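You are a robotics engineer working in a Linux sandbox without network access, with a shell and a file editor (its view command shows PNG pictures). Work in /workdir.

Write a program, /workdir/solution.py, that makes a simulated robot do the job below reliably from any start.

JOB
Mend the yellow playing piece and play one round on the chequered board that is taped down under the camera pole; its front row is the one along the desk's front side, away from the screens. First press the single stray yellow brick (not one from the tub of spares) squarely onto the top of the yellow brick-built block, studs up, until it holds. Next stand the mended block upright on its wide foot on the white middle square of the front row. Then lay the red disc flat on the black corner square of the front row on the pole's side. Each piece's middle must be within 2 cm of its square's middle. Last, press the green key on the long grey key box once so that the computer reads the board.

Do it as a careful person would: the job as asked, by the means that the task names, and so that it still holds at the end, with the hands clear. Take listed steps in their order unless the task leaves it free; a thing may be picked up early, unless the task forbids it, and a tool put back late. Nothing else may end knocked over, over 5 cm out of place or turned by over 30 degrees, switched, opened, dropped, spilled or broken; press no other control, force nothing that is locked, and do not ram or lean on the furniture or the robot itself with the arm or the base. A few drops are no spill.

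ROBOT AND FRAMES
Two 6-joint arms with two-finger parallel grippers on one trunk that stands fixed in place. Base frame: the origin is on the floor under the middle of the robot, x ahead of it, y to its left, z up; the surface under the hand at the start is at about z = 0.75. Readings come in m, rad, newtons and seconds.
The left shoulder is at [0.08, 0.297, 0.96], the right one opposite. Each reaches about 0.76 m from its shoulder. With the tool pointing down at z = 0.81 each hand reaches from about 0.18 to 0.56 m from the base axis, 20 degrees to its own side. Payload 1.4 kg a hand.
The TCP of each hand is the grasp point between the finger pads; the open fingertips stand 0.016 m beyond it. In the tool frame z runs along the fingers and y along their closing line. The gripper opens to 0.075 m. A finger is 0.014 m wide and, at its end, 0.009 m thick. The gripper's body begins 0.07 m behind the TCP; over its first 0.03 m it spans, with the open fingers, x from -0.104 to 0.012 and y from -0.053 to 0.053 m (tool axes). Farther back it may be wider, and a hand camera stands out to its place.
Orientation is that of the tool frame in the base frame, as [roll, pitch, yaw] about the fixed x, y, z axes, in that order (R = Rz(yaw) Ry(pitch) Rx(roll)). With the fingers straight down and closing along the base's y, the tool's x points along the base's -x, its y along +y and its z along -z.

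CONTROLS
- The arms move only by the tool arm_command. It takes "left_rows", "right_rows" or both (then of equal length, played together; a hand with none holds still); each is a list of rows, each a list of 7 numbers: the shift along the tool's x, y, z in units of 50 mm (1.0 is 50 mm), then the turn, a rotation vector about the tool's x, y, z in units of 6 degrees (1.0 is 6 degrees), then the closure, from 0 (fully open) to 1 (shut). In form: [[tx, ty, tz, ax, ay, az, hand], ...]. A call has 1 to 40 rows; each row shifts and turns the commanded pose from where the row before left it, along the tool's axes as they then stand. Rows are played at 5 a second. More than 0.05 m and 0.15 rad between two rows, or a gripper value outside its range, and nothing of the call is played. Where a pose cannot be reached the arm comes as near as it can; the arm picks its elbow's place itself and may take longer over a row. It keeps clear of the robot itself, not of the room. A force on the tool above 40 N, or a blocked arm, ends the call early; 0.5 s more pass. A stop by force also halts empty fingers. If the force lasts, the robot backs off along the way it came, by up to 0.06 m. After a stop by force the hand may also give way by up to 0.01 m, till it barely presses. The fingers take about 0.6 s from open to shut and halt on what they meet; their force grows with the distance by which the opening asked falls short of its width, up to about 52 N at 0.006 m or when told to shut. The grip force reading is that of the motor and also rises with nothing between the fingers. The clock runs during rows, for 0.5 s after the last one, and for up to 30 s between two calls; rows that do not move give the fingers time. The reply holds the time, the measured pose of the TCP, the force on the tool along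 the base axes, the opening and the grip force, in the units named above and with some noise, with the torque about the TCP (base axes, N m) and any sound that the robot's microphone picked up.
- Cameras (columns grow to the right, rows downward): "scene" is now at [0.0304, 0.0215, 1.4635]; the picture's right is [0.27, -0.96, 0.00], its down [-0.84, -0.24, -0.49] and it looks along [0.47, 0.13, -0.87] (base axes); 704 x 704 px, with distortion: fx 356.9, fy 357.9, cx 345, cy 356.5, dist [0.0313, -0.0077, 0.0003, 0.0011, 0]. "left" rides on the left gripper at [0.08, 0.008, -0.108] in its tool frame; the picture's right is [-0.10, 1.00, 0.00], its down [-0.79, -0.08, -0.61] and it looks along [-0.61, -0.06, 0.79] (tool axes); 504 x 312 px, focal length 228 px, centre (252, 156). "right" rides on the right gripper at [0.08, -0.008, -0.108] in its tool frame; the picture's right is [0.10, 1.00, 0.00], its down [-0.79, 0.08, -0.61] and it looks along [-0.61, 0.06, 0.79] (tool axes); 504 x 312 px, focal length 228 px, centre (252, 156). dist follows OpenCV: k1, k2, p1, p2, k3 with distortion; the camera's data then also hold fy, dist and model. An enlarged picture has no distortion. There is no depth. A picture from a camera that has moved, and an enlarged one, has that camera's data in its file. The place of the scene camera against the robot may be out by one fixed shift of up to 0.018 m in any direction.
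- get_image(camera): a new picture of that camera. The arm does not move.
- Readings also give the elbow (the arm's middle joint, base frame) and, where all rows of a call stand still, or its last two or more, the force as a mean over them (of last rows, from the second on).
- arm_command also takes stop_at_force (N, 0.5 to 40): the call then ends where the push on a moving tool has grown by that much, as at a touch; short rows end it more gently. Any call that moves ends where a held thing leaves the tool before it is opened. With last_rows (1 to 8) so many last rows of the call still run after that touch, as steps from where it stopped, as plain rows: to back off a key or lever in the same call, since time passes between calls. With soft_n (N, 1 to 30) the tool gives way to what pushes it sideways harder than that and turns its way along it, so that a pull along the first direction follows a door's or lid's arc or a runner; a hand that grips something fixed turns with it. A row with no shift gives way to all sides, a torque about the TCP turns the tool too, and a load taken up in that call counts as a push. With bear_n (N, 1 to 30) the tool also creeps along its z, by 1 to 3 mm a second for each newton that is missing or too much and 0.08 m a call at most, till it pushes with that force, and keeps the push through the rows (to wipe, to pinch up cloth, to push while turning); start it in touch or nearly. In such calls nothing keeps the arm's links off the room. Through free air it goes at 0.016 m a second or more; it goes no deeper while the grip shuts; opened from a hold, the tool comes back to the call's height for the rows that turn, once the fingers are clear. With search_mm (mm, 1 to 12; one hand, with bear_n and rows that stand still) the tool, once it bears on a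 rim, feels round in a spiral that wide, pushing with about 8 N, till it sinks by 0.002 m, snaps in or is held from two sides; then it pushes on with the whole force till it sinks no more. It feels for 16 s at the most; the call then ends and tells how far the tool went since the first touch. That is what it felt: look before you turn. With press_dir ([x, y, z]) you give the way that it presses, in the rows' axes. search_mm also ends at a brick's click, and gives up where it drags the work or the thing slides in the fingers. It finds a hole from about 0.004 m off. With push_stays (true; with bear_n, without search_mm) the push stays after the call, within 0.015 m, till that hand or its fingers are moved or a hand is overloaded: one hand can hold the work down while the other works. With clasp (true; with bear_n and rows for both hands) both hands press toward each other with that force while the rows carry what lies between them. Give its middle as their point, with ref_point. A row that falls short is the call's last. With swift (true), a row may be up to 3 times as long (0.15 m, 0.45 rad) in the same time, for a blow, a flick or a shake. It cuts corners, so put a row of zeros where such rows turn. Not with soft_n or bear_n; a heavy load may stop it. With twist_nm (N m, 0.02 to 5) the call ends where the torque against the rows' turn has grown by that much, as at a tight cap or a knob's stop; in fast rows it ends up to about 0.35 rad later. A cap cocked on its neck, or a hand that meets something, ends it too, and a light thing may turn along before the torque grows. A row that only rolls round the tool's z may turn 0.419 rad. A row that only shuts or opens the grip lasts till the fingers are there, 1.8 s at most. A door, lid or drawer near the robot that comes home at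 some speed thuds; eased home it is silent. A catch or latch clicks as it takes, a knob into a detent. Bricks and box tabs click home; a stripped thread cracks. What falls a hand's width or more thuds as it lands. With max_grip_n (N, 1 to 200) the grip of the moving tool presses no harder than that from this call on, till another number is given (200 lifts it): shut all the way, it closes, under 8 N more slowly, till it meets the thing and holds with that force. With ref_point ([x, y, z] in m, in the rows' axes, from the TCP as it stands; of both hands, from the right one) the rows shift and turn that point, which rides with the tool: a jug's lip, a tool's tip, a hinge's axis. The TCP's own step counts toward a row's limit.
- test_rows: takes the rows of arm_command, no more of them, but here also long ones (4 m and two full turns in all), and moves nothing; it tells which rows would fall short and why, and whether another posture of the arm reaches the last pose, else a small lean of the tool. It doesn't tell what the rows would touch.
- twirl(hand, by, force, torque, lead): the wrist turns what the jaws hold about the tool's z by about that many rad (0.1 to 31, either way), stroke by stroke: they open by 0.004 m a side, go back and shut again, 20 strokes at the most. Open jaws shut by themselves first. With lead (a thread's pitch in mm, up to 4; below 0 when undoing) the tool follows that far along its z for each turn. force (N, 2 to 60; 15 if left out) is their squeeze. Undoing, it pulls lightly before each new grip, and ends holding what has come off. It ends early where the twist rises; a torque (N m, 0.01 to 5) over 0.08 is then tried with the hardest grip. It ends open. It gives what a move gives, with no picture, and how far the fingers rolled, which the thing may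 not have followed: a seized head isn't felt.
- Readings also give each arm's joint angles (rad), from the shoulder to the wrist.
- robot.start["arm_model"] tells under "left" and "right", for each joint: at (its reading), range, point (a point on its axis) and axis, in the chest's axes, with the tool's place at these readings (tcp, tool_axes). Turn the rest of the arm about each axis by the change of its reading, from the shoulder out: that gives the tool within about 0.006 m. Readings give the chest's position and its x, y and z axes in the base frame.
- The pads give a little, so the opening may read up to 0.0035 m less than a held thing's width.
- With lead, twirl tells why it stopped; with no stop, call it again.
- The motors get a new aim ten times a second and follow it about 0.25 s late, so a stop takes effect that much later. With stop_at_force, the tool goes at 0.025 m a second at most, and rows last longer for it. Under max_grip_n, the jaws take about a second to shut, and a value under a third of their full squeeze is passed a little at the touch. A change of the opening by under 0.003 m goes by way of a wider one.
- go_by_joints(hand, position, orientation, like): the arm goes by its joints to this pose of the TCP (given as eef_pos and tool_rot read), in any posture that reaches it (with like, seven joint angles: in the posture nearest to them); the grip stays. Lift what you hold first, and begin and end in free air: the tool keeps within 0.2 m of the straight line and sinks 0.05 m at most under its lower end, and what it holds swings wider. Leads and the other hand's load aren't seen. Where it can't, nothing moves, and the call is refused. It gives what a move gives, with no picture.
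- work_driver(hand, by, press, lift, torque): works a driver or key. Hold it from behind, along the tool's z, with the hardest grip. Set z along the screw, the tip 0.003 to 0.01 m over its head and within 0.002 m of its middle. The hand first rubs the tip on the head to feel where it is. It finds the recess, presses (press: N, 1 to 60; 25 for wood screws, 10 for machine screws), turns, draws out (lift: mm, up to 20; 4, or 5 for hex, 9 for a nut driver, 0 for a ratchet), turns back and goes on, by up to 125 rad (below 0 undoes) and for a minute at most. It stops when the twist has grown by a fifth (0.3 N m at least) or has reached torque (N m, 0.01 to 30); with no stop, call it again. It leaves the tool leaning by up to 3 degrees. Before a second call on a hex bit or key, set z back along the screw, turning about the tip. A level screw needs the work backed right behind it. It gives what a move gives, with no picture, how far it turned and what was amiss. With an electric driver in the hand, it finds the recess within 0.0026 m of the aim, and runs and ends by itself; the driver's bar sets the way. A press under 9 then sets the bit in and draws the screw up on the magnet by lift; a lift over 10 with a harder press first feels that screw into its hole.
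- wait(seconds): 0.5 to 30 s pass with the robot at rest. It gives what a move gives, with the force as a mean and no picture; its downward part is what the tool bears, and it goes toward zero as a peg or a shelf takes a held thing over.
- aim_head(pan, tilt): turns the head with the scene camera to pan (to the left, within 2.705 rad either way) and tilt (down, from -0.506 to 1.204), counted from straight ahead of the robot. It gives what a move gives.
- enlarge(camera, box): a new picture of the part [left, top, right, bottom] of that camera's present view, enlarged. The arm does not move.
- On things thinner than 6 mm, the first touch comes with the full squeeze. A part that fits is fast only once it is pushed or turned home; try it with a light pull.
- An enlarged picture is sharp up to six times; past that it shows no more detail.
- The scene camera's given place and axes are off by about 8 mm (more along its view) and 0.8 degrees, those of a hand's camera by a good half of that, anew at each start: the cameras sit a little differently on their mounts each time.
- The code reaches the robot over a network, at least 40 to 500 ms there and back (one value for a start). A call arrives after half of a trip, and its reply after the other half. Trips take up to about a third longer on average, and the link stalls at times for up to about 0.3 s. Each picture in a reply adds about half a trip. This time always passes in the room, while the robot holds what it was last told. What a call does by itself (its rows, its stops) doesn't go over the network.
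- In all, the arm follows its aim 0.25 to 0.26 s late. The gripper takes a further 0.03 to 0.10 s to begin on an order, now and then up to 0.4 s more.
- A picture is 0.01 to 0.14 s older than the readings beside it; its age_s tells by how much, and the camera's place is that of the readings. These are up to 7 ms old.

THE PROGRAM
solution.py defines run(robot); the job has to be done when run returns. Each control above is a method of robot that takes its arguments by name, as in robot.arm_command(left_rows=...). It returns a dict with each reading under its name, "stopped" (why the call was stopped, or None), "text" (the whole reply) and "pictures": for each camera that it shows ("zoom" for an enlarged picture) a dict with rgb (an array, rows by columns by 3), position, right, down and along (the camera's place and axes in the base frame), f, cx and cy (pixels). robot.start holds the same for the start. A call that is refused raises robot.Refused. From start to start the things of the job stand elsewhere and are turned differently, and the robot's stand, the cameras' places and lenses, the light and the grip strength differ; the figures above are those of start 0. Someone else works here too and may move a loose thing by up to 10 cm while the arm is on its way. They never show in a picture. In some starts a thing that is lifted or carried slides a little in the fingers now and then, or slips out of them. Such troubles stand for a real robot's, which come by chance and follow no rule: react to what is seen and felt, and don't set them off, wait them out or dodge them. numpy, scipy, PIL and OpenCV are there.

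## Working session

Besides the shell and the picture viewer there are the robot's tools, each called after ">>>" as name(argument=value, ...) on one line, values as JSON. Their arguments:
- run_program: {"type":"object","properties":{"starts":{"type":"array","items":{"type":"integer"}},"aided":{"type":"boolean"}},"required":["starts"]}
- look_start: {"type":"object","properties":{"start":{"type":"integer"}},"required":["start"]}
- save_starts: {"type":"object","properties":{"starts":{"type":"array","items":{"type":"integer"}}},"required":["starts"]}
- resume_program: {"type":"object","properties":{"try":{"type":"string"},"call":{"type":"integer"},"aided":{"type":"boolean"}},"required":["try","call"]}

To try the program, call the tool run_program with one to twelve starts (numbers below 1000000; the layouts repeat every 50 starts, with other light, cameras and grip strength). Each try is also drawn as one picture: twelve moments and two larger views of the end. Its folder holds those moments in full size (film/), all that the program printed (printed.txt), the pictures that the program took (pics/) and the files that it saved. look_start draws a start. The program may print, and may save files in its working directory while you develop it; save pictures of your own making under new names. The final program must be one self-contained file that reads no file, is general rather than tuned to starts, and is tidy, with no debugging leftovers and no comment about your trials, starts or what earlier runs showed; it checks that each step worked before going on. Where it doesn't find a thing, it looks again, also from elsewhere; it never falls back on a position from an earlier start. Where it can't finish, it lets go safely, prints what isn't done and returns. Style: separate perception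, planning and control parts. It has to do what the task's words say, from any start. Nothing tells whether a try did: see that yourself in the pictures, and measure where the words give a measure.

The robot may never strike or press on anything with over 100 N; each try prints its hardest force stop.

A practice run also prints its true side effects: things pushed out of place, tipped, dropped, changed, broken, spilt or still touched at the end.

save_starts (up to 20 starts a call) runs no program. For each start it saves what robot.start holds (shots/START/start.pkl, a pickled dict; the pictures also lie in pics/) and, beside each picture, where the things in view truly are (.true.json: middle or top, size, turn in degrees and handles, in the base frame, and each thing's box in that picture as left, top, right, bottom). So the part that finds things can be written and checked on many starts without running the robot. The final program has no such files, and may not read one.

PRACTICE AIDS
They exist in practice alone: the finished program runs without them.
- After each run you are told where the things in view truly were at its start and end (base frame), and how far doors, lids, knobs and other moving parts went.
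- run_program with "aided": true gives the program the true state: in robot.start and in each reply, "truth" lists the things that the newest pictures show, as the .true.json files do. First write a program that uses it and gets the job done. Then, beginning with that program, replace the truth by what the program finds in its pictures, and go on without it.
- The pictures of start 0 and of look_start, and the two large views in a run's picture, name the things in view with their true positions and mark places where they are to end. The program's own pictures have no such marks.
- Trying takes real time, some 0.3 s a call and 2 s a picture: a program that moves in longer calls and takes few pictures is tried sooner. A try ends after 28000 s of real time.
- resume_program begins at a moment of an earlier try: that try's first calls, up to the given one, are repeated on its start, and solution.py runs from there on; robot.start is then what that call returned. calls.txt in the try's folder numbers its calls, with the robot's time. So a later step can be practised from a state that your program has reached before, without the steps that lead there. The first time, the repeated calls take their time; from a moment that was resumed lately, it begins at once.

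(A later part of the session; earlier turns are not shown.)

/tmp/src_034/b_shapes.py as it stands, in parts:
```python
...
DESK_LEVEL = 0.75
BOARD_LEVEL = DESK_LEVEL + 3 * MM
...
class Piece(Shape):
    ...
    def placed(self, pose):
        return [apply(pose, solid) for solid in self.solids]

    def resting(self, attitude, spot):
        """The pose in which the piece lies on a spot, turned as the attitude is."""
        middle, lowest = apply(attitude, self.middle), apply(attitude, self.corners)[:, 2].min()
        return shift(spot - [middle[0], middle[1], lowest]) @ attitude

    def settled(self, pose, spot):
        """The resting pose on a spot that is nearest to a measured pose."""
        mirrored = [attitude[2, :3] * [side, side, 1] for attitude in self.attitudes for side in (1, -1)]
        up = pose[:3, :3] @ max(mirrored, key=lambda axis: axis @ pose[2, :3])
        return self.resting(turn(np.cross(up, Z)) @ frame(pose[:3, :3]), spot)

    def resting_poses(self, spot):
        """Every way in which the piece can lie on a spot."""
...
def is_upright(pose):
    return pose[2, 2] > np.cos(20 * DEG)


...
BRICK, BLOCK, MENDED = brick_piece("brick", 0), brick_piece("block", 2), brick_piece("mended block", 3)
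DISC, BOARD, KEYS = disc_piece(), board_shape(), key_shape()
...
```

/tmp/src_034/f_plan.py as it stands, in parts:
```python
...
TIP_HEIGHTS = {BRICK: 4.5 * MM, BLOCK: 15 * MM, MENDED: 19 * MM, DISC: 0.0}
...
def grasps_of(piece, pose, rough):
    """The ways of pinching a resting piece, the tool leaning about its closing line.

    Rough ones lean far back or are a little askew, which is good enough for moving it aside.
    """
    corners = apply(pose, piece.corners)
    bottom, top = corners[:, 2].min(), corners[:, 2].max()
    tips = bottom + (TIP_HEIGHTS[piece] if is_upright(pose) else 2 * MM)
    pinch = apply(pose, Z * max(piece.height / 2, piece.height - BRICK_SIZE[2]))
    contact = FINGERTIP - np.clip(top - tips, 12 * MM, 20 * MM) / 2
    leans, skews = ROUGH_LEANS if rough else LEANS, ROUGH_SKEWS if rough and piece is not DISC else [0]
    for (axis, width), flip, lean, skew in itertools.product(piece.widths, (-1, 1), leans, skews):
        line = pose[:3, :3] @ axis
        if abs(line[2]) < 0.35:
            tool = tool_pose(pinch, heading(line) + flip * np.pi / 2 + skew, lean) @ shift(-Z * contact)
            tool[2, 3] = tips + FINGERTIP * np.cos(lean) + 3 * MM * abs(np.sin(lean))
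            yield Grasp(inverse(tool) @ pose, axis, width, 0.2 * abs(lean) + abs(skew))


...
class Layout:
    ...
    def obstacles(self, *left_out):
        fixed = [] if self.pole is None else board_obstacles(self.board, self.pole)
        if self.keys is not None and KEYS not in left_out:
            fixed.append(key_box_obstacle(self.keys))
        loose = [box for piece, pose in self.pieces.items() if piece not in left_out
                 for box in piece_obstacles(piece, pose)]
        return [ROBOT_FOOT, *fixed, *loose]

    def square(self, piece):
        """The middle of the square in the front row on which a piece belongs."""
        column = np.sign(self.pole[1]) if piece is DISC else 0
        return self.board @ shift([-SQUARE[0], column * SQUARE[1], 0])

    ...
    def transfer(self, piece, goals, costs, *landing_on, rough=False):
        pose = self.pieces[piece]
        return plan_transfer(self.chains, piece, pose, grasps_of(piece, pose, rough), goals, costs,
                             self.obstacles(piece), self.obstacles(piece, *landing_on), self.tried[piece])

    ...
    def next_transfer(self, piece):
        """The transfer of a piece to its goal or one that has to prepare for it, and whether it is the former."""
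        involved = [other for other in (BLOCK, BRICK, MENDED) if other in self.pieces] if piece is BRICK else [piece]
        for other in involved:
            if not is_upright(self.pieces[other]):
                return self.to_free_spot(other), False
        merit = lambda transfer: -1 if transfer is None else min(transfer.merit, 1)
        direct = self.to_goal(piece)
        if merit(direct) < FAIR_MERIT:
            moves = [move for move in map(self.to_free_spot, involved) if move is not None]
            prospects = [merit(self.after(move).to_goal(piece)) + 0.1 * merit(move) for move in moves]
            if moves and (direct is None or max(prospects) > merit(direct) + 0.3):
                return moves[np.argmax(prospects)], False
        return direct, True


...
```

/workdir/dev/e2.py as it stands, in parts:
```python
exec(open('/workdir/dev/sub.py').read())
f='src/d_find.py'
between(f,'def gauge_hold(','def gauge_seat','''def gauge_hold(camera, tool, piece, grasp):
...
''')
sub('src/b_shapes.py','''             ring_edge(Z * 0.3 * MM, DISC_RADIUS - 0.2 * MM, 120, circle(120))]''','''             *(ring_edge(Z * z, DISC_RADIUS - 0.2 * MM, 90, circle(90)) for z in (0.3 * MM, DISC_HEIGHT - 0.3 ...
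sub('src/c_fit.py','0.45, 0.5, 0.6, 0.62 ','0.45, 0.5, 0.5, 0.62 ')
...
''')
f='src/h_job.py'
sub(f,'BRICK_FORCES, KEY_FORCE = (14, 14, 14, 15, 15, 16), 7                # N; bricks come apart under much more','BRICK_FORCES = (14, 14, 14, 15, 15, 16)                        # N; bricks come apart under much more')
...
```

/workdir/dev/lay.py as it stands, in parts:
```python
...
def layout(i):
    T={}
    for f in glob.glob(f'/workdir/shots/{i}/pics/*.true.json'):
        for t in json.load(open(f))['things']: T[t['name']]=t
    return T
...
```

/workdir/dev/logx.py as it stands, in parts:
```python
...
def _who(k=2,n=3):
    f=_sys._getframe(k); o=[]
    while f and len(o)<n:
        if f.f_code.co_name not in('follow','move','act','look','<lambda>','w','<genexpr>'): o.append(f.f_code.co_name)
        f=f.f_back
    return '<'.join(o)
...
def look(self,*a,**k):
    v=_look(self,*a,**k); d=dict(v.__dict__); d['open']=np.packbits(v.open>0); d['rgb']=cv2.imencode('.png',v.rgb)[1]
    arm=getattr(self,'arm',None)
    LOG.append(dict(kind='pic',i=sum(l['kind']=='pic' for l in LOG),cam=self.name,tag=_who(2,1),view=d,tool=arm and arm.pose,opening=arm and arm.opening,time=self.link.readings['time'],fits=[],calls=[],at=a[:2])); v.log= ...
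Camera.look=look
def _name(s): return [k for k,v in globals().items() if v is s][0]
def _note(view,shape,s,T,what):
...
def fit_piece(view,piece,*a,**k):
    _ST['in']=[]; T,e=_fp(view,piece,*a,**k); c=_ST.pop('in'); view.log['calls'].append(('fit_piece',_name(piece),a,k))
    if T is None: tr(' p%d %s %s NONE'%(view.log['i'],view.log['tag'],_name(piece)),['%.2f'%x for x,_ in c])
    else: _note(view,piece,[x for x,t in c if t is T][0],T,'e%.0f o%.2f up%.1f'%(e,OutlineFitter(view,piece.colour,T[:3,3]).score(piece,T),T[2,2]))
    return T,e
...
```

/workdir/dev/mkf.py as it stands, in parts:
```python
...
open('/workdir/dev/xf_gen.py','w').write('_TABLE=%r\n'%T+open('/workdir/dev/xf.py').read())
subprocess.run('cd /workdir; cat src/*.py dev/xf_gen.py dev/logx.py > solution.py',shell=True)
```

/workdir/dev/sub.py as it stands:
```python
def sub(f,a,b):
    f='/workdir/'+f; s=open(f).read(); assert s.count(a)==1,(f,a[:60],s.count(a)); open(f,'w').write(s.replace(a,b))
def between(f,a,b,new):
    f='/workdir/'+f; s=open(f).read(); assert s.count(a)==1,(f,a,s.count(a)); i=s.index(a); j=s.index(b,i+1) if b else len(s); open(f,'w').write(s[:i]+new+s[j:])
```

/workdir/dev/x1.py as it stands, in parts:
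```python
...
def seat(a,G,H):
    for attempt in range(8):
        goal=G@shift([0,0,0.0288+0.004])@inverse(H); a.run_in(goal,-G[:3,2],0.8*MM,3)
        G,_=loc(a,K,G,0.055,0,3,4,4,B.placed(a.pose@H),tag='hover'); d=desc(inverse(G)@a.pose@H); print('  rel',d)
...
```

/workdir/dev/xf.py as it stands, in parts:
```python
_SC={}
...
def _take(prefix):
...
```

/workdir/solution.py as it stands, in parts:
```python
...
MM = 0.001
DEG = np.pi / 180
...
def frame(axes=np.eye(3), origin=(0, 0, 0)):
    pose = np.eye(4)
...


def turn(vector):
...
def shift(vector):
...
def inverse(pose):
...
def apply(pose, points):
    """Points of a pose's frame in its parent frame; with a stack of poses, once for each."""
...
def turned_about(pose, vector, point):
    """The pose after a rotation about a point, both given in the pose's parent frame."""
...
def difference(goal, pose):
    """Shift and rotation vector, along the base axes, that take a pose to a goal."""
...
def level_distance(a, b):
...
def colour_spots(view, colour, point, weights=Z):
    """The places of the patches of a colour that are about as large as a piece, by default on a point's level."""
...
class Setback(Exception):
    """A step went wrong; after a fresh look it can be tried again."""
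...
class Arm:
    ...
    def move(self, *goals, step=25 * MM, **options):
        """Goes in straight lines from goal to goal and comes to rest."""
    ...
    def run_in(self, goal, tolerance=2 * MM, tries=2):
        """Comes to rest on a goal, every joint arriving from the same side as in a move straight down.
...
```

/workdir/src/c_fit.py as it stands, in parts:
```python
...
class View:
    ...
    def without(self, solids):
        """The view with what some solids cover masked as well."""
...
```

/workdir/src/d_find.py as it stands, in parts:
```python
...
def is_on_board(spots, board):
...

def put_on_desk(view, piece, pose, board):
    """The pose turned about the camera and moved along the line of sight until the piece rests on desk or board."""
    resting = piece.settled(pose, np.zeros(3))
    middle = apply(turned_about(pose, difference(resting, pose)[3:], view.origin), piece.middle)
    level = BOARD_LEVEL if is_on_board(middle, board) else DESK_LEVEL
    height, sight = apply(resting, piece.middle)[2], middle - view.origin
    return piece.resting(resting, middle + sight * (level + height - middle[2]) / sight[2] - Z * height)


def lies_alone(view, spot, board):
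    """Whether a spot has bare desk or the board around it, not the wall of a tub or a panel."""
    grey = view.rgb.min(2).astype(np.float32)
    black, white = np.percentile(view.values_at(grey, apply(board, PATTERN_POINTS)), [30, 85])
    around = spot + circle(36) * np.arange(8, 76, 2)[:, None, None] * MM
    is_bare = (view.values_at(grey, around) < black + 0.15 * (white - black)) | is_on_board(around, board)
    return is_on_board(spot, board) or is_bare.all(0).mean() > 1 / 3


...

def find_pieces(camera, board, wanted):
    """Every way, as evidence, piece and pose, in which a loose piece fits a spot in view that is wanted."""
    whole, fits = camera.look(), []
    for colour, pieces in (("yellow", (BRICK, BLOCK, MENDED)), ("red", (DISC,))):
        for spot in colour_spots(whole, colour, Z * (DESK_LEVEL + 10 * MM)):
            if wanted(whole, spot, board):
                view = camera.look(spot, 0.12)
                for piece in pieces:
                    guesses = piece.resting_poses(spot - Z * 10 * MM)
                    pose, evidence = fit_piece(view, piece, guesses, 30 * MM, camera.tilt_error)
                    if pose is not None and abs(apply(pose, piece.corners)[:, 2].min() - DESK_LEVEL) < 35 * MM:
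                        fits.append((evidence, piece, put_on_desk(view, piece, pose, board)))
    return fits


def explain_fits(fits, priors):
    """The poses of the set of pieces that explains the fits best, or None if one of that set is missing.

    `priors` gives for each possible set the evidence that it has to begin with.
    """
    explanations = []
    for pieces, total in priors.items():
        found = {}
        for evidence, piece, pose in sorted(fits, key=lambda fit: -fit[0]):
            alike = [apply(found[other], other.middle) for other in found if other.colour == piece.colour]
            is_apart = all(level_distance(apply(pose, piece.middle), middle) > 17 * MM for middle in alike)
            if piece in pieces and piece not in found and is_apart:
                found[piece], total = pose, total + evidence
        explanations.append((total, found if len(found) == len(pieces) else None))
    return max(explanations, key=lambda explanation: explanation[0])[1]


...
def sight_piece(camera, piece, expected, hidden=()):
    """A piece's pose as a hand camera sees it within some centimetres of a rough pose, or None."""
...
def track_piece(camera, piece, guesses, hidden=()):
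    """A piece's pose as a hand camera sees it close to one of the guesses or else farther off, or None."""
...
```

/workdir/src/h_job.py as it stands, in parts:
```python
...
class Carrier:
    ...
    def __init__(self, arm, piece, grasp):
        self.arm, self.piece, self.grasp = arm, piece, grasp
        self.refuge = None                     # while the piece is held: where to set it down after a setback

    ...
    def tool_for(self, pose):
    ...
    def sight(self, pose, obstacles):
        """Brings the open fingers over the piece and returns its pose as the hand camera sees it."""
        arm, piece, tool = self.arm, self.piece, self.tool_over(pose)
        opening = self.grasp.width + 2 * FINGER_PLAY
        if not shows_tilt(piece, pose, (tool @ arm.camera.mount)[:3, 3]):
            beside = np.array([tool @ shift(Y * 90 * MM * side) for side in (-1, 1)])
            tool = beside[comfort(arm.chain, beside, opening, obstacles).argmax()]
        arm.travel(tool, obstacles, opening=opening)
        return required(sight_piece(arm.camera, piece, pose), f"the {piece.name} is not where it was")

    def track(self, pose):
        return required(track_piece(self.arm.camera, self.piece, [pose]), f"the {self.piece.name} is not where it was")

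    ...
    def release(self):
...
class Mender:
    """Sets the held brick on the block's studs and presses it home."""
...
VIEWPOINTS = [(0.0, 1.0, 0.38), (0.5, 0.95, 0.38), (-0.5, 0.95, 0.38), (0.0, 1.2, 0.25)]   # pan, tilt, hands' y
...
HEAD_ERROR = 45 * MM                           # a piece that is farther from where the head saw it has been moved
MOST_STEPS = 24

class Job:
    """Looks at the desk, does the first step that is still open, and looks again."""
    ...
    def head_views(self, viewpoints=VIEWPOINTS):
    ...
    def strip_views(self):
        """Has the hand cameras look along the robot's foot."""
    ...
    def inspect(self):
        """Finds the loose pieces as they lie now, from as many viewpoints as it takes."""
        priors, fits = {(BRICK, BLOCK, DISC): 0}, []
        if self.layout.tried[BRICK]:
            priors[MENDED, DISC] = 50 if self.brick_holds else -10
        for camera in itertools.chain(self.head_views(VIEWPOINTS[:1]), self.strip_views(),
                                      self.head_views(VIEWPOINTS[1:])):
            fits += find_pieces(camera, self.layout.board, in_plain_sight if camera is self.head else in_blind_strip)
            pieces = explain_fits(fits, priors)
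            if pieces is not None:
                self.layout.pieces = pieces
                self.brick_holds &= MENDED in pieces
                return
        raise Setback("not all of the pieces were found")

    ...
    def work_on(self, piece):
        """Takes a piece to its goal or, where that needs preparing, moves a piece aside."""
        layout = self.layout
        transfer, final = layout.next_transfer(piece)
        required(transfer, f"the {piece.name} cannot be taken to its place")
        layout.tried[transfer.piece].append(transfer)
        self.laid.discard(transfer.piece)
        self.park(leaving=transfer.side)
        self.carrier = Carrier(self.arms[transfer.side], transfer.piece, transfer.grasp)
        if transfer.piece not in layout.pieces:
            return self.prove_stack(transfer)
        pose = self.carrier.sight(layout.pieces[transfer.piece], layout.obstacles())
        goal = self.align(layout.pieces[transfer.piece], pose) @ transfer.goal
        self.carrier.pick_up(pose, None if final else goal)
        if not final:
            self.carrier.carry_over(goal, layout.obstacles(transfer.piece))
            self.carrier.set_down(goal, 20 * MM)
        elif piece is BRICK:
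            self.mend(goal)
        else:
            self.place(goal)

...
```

View /workdir/dev/m1.png

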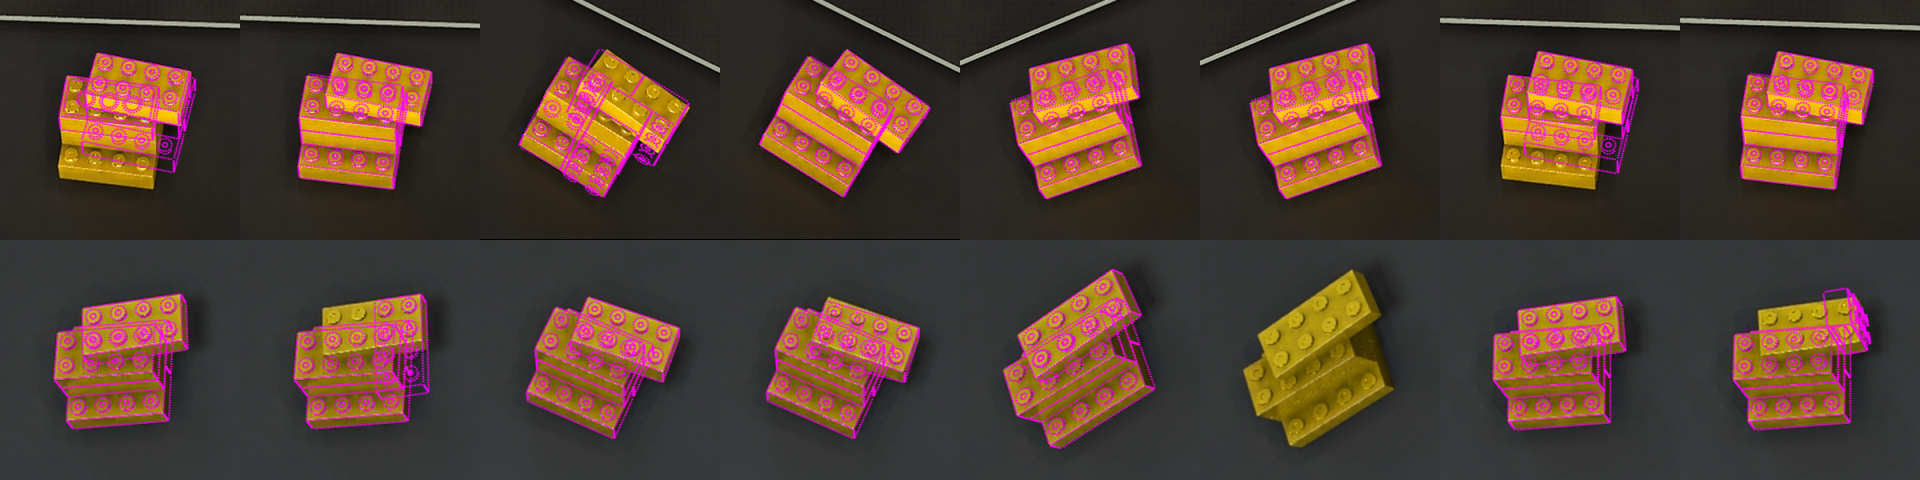

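```bash
cd /workdir; cat > /tmp/e1.py <<'E'
exec(open('/workdir/dev/sub.py').read())
between('src/d_find.py','def put_on_desk(','def lies_alone(','''def put_on_desk(view, piece, pose, board, lift=0.0):
    """The pose turned about the camera and moved along the line of sight until the piece rests
    on the desk or the board, or so much higher."""
    resting = piece.settled(pose, np.zeros(3))
    middle = apply(turned_about(pose, difference(resting, pose)[3:], view.origin), piece.middle)
    level = (BOARD_LEVEL if is_on_board(middle, board) else DESK_LEVEL) + lift
    height, sight = apply(resting, piece.middle)[2], middle - view.origin
    return piece.resting(resting, middle + sight * (level + height - middle[2]) / sight[2] - Z * height)


''')
between('src/d_find.py','def find_pieces(','def explain_fits(','''def close_views(camera, whole, colour, board, wanted):
    """Each wanted spot of a colour in a camera's whole view, with an enlarged view of it."""
    for spot in colour_spots(whole, colour, Z * (DESK_LEVEL + 10 * MM)):
        if wanted(whole, spot, board):
            yield spot - Z * 10 * MM, camera.look(spot, 0.12)


def find_pieces(camera, board, wanted):
    """Every way, as evidence, piece and pose, in which a loose piece fits a spot in view that is wanted."""
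    whole, fits = camera.look(), []
    for colour, pieces in (("yellow", (BRICK, BLOCK, MENDED)), ("red", (DISC,))):
        for spot, view in close_views(camera, whole, colour, board, wanted):
            for piece in pieces:
                pose, evidence = fit_piece(view, piece, piece.resting_poses(spot), 30 * MM, camera.tilt_error)
                if pose is not None and abs(piece.bottom(pose) - DESK_LEVEL) < 35 * MM:
                    fits.append((evidence, piece, put_on_desk(view, piece, pose, board)))
    return fits


def find_heap(camera, board, wanted):
    """Like `find_pieces`, for a brick that lies on the block or against it.
    One of the two is fitted leniently, and the other has to explain the rest of their patch."""
    fits = []
    for spot, view in close_views(camera, camera.look(), "yellow", board, wanted):
        for first, second in itertools.permutations((BRICK, BLOCK)):
            pair = {first: fit_piece(view, first, first.resting_poses(spot), 30 * MM, merit=0.3)}
            if pair[first][0] is None:
                continue
            rest = view.without(first.placed(pair[first][0]))
            pair[second] = fit_piece(rest, second, second.resting_poses(spot), 30 * MM, merit=0.55)
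            if pair[second][0] is None:
                continue
            brick, block = pair[BRICK][0], pair[BLOCK][0]
            is_on_top = BRICK.bottom(brick) > BLOCK.bottom(block) + 15 * MM
            lifts = {BRICK: is_on_top * (BLOCK.top(block) - BLOCK.bottom(block)), BLOCK: 0}
            fits += [(evidence, piece, put_on_desk(view, piece, pose, board, lifts[piece]))
                     for piece, (pose, evidence) in pair.items()]
    return fits


''')
sub('src/d_find.py','all(level_distance(apply(pose, piece.middle), middle) > 17 * MM for middle in alike)','all(np.linalg.norm(apply(pose, piece.middle) - middle) > 19 * MM for middle in alike)')
sub('src/b_shapes.py','''    def resting(self, attitude, spot):
        """The pose in which the piece lies on a spot, turned as the attitude is."""
        middle, lowest = apply(attitude, self.middle), apply(attitude, self.corners)[:, 2].min()
        return shift(spot - [middle[0], middle[1], lowest]) @ attitude
''','''    def bottom(self, pose):
        return apply(pose, self.corners)[:, 2].min()

    def top(self, pose):
        return apply(pose, self.corners)[:, 2].max()

    def beside(self, other, pose):
        """The piece with the outline that it has when another lies close by, at a pose in the piece's frame."""
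        merged = copy.copy(self)
        merged.solids = self.solids + other.placed(pose)
        return merged

    def resting(self, attitude, spot):
        """The pose in which the piece lies on a spot, turned as the attitude is."""
        middle = apply(attitude, self.middle)
        return shift(spot - [middle[0], middle[1], self.bottom(attitude)]) @ attitude
''')
sub('src/f_plan.py','''    corners = apply(pose, piece.corners)
    bottom, top = corners[:, 2].min(), corners[:, 2].max()
    tips = bottom + (TIP_HEIGHTS[piece] if is_upright(pose) else 2 * MM)
''','''    tips = piece.bottom(pose) + (TIP_HEIGHTS[piece] if is_upright(pose) else 2 * MM)
''')
sub('src/f_plan.py','np.clip(top - tips,','np.clip(piece.top(pose) - tips,')
sub('src/f_plan.py','''    def square(self, piece):''','''    def looks_of(self, piece):
        """A piece as a camera sees it, together with one of the same colour that lies close by."""
        for other, pose in self.pieces.items():
            offset = inverse(self.pieces[piece]) @ pose
            if other is not piece and other.colour == piece.colour and np.linalg.norm(offset[:3, 3]) < 50 * MM:
                return piece.beside(other, offset)
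        return piece

    def square(self, piece):''')
sub('src/f_plan.py','''(BLOCK, BRICK, MENDED) if other in self.pieces] if piece is BRICK else [piece]
        for other in involved:
            if not is_upright(self.pieces[other]):''','''(BRICK, BLOCK, MENDED) if other in self.pieces] if piece is BRICK else [piece]
        for other in involved:
            if not is_upright(self.pieces[other]) or other.bottom(self.pieces[other]) > DESK_LEVEL + 10 * MM:''')
# carrier
sub('src/h_job.py','''        self.refuge = None                     # while''','''        self.looks = piece                     # the shape that the camera looks for until the piece is held
        self.refuge = None                     # while''')
sub('src/h_job.py','sight_piece(arm.camera, piece, pose), f"the {piece.name} is not','sight_piece(arm.camera, self.looks, pose), f"the {piece.name} is not')
sub('src/h_job.py','track_piece(self.arm.camera, self.piece, [pose])','track_piece(self.arm.camera, self.looks, [pose])')
sub('src/h_job.py','''        pose = self.carrier.sight(layout.pieces[transfer.piece], layout.obstacles())
''','''        self.carrier.looks = layout.looks_of(transfer.piece)
        pose = self.carrier.sight(layout.pieces[transfer.piece], layout.obstacles())
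''')
sub('src/h_job.py','''        for camera in itertools.chain(self.head_views(VIEWPOINTS[:1]), self.strip_views(),
                                      self.head_views(VIEWPOINTS[1:])):
            fits += find_pieces(camera, self.layout.board, in_plain_sight if camera is self.head else in_blind_strip)
            pieces = explain_fits(fits, priors)
            if pieces is not None:
                self.layout.pieces = pieces
                self.brick_holds &= MENDED in pieces
                return
''','''        for find, cameras, wanted in ((find_pieces, self.head_views(VIEWPOINTS[:1]), in_plain_sight),
                                      (find_pieces, self.strip_views(), in_blind_strip),
                                      (find_pieces, self.head_views(VIEWPOINTS[1:]), in_plain_sight),
                                      (find_heap, self.head_views(), in_plain_sight)):
            for camera in cameras:
                fits += find(camera, self.layout.board, wanted)
                pieces = explain_fits(fits, priors)
                if pieces is not None:
                    self.layout.pieces = pieces
                    self.brick_holds &= MENDED in pieces
                    return
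''')
sub('src/h_job.py','MOST_STEPS = 24','MOST_STEPS = 24')
sub('dev/logx.py',"def _name(s): return [k for k,v in globals().items() if v is s][0]","def _name(s): return ([k for k,v in globals().items() if v is s]+[k for k,v in globals().items() if isinstance(v,Piece) and v.name==getattr(s,'name',0)])[0]")
sub('dev/logx.py',"'<lambda>','w','<genexpr>')","'<lambda>','w','<genexpr>','close_views')")
E
python3 /tmp/e1.py
cat >> dev/xf.py <<'E'
_ap=Mender.approach
def approach(self,obstacles):
    _ap(self,obstacles)
    s=_take('heap')
    if s:   # heapX,Y,Z,YAW: let the brick go so far off its seat
        x,y,z,a=map(float,s[4:].split(','))
        self.arm.move(self.carrier.tool_for(self.block@self.seat@shift(np.array([x,y,12])*MM)@turn(Z*a*DEG)))
        self.arm.run_in(self.carrier.tool_for(self.block@self.seat@shift(np.array([x,y,z])*MM)@turn(Z*a*DEG)))
        self.carrier.release(); raise Setback('injected')
Mender.approach=approach
_wo=Job.work_on
def work_on(self,piece):
    if piece is MENDED and 'stop' in _SC['todo']: self.key_pressed=True; raise Setback('stop after mending')
    return _wo(self,piece)
Job.work_on=work_on
MOST_STEPS=8
E
python3 dev/mkf.py 8:slipbr95+stop 3:slipbr90+stop 1:heap0,4,5,25+stop 5:heap3,-2,5,8+stop 14:heap0,14,-12,0+stop 20:heap36,0,-18,10+stop 22:heap0,-27,-20,0+stop 29:heap0,27,-20,5+stop; python3 -c "import ast;ast.parse(open('solution.py').read())"; sed -i 's/14:heap0,14,-12,0/14:heap0,11,5,0/' /dev/null; python3 dev/mkf.py 8:slipbr95+stop 3:slipbr90+stop 1:heap0,4,5,25+stop 5:heap3,-2,5,8+stop 14:heap0,11,5,0+stop 20:heap20,0,5,10+stop 22:heap0,-12,5,0+stop 29:heap2,0,5,70+stop
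```

```text
sed: couldn't edit /dev/null: not a regular file
```

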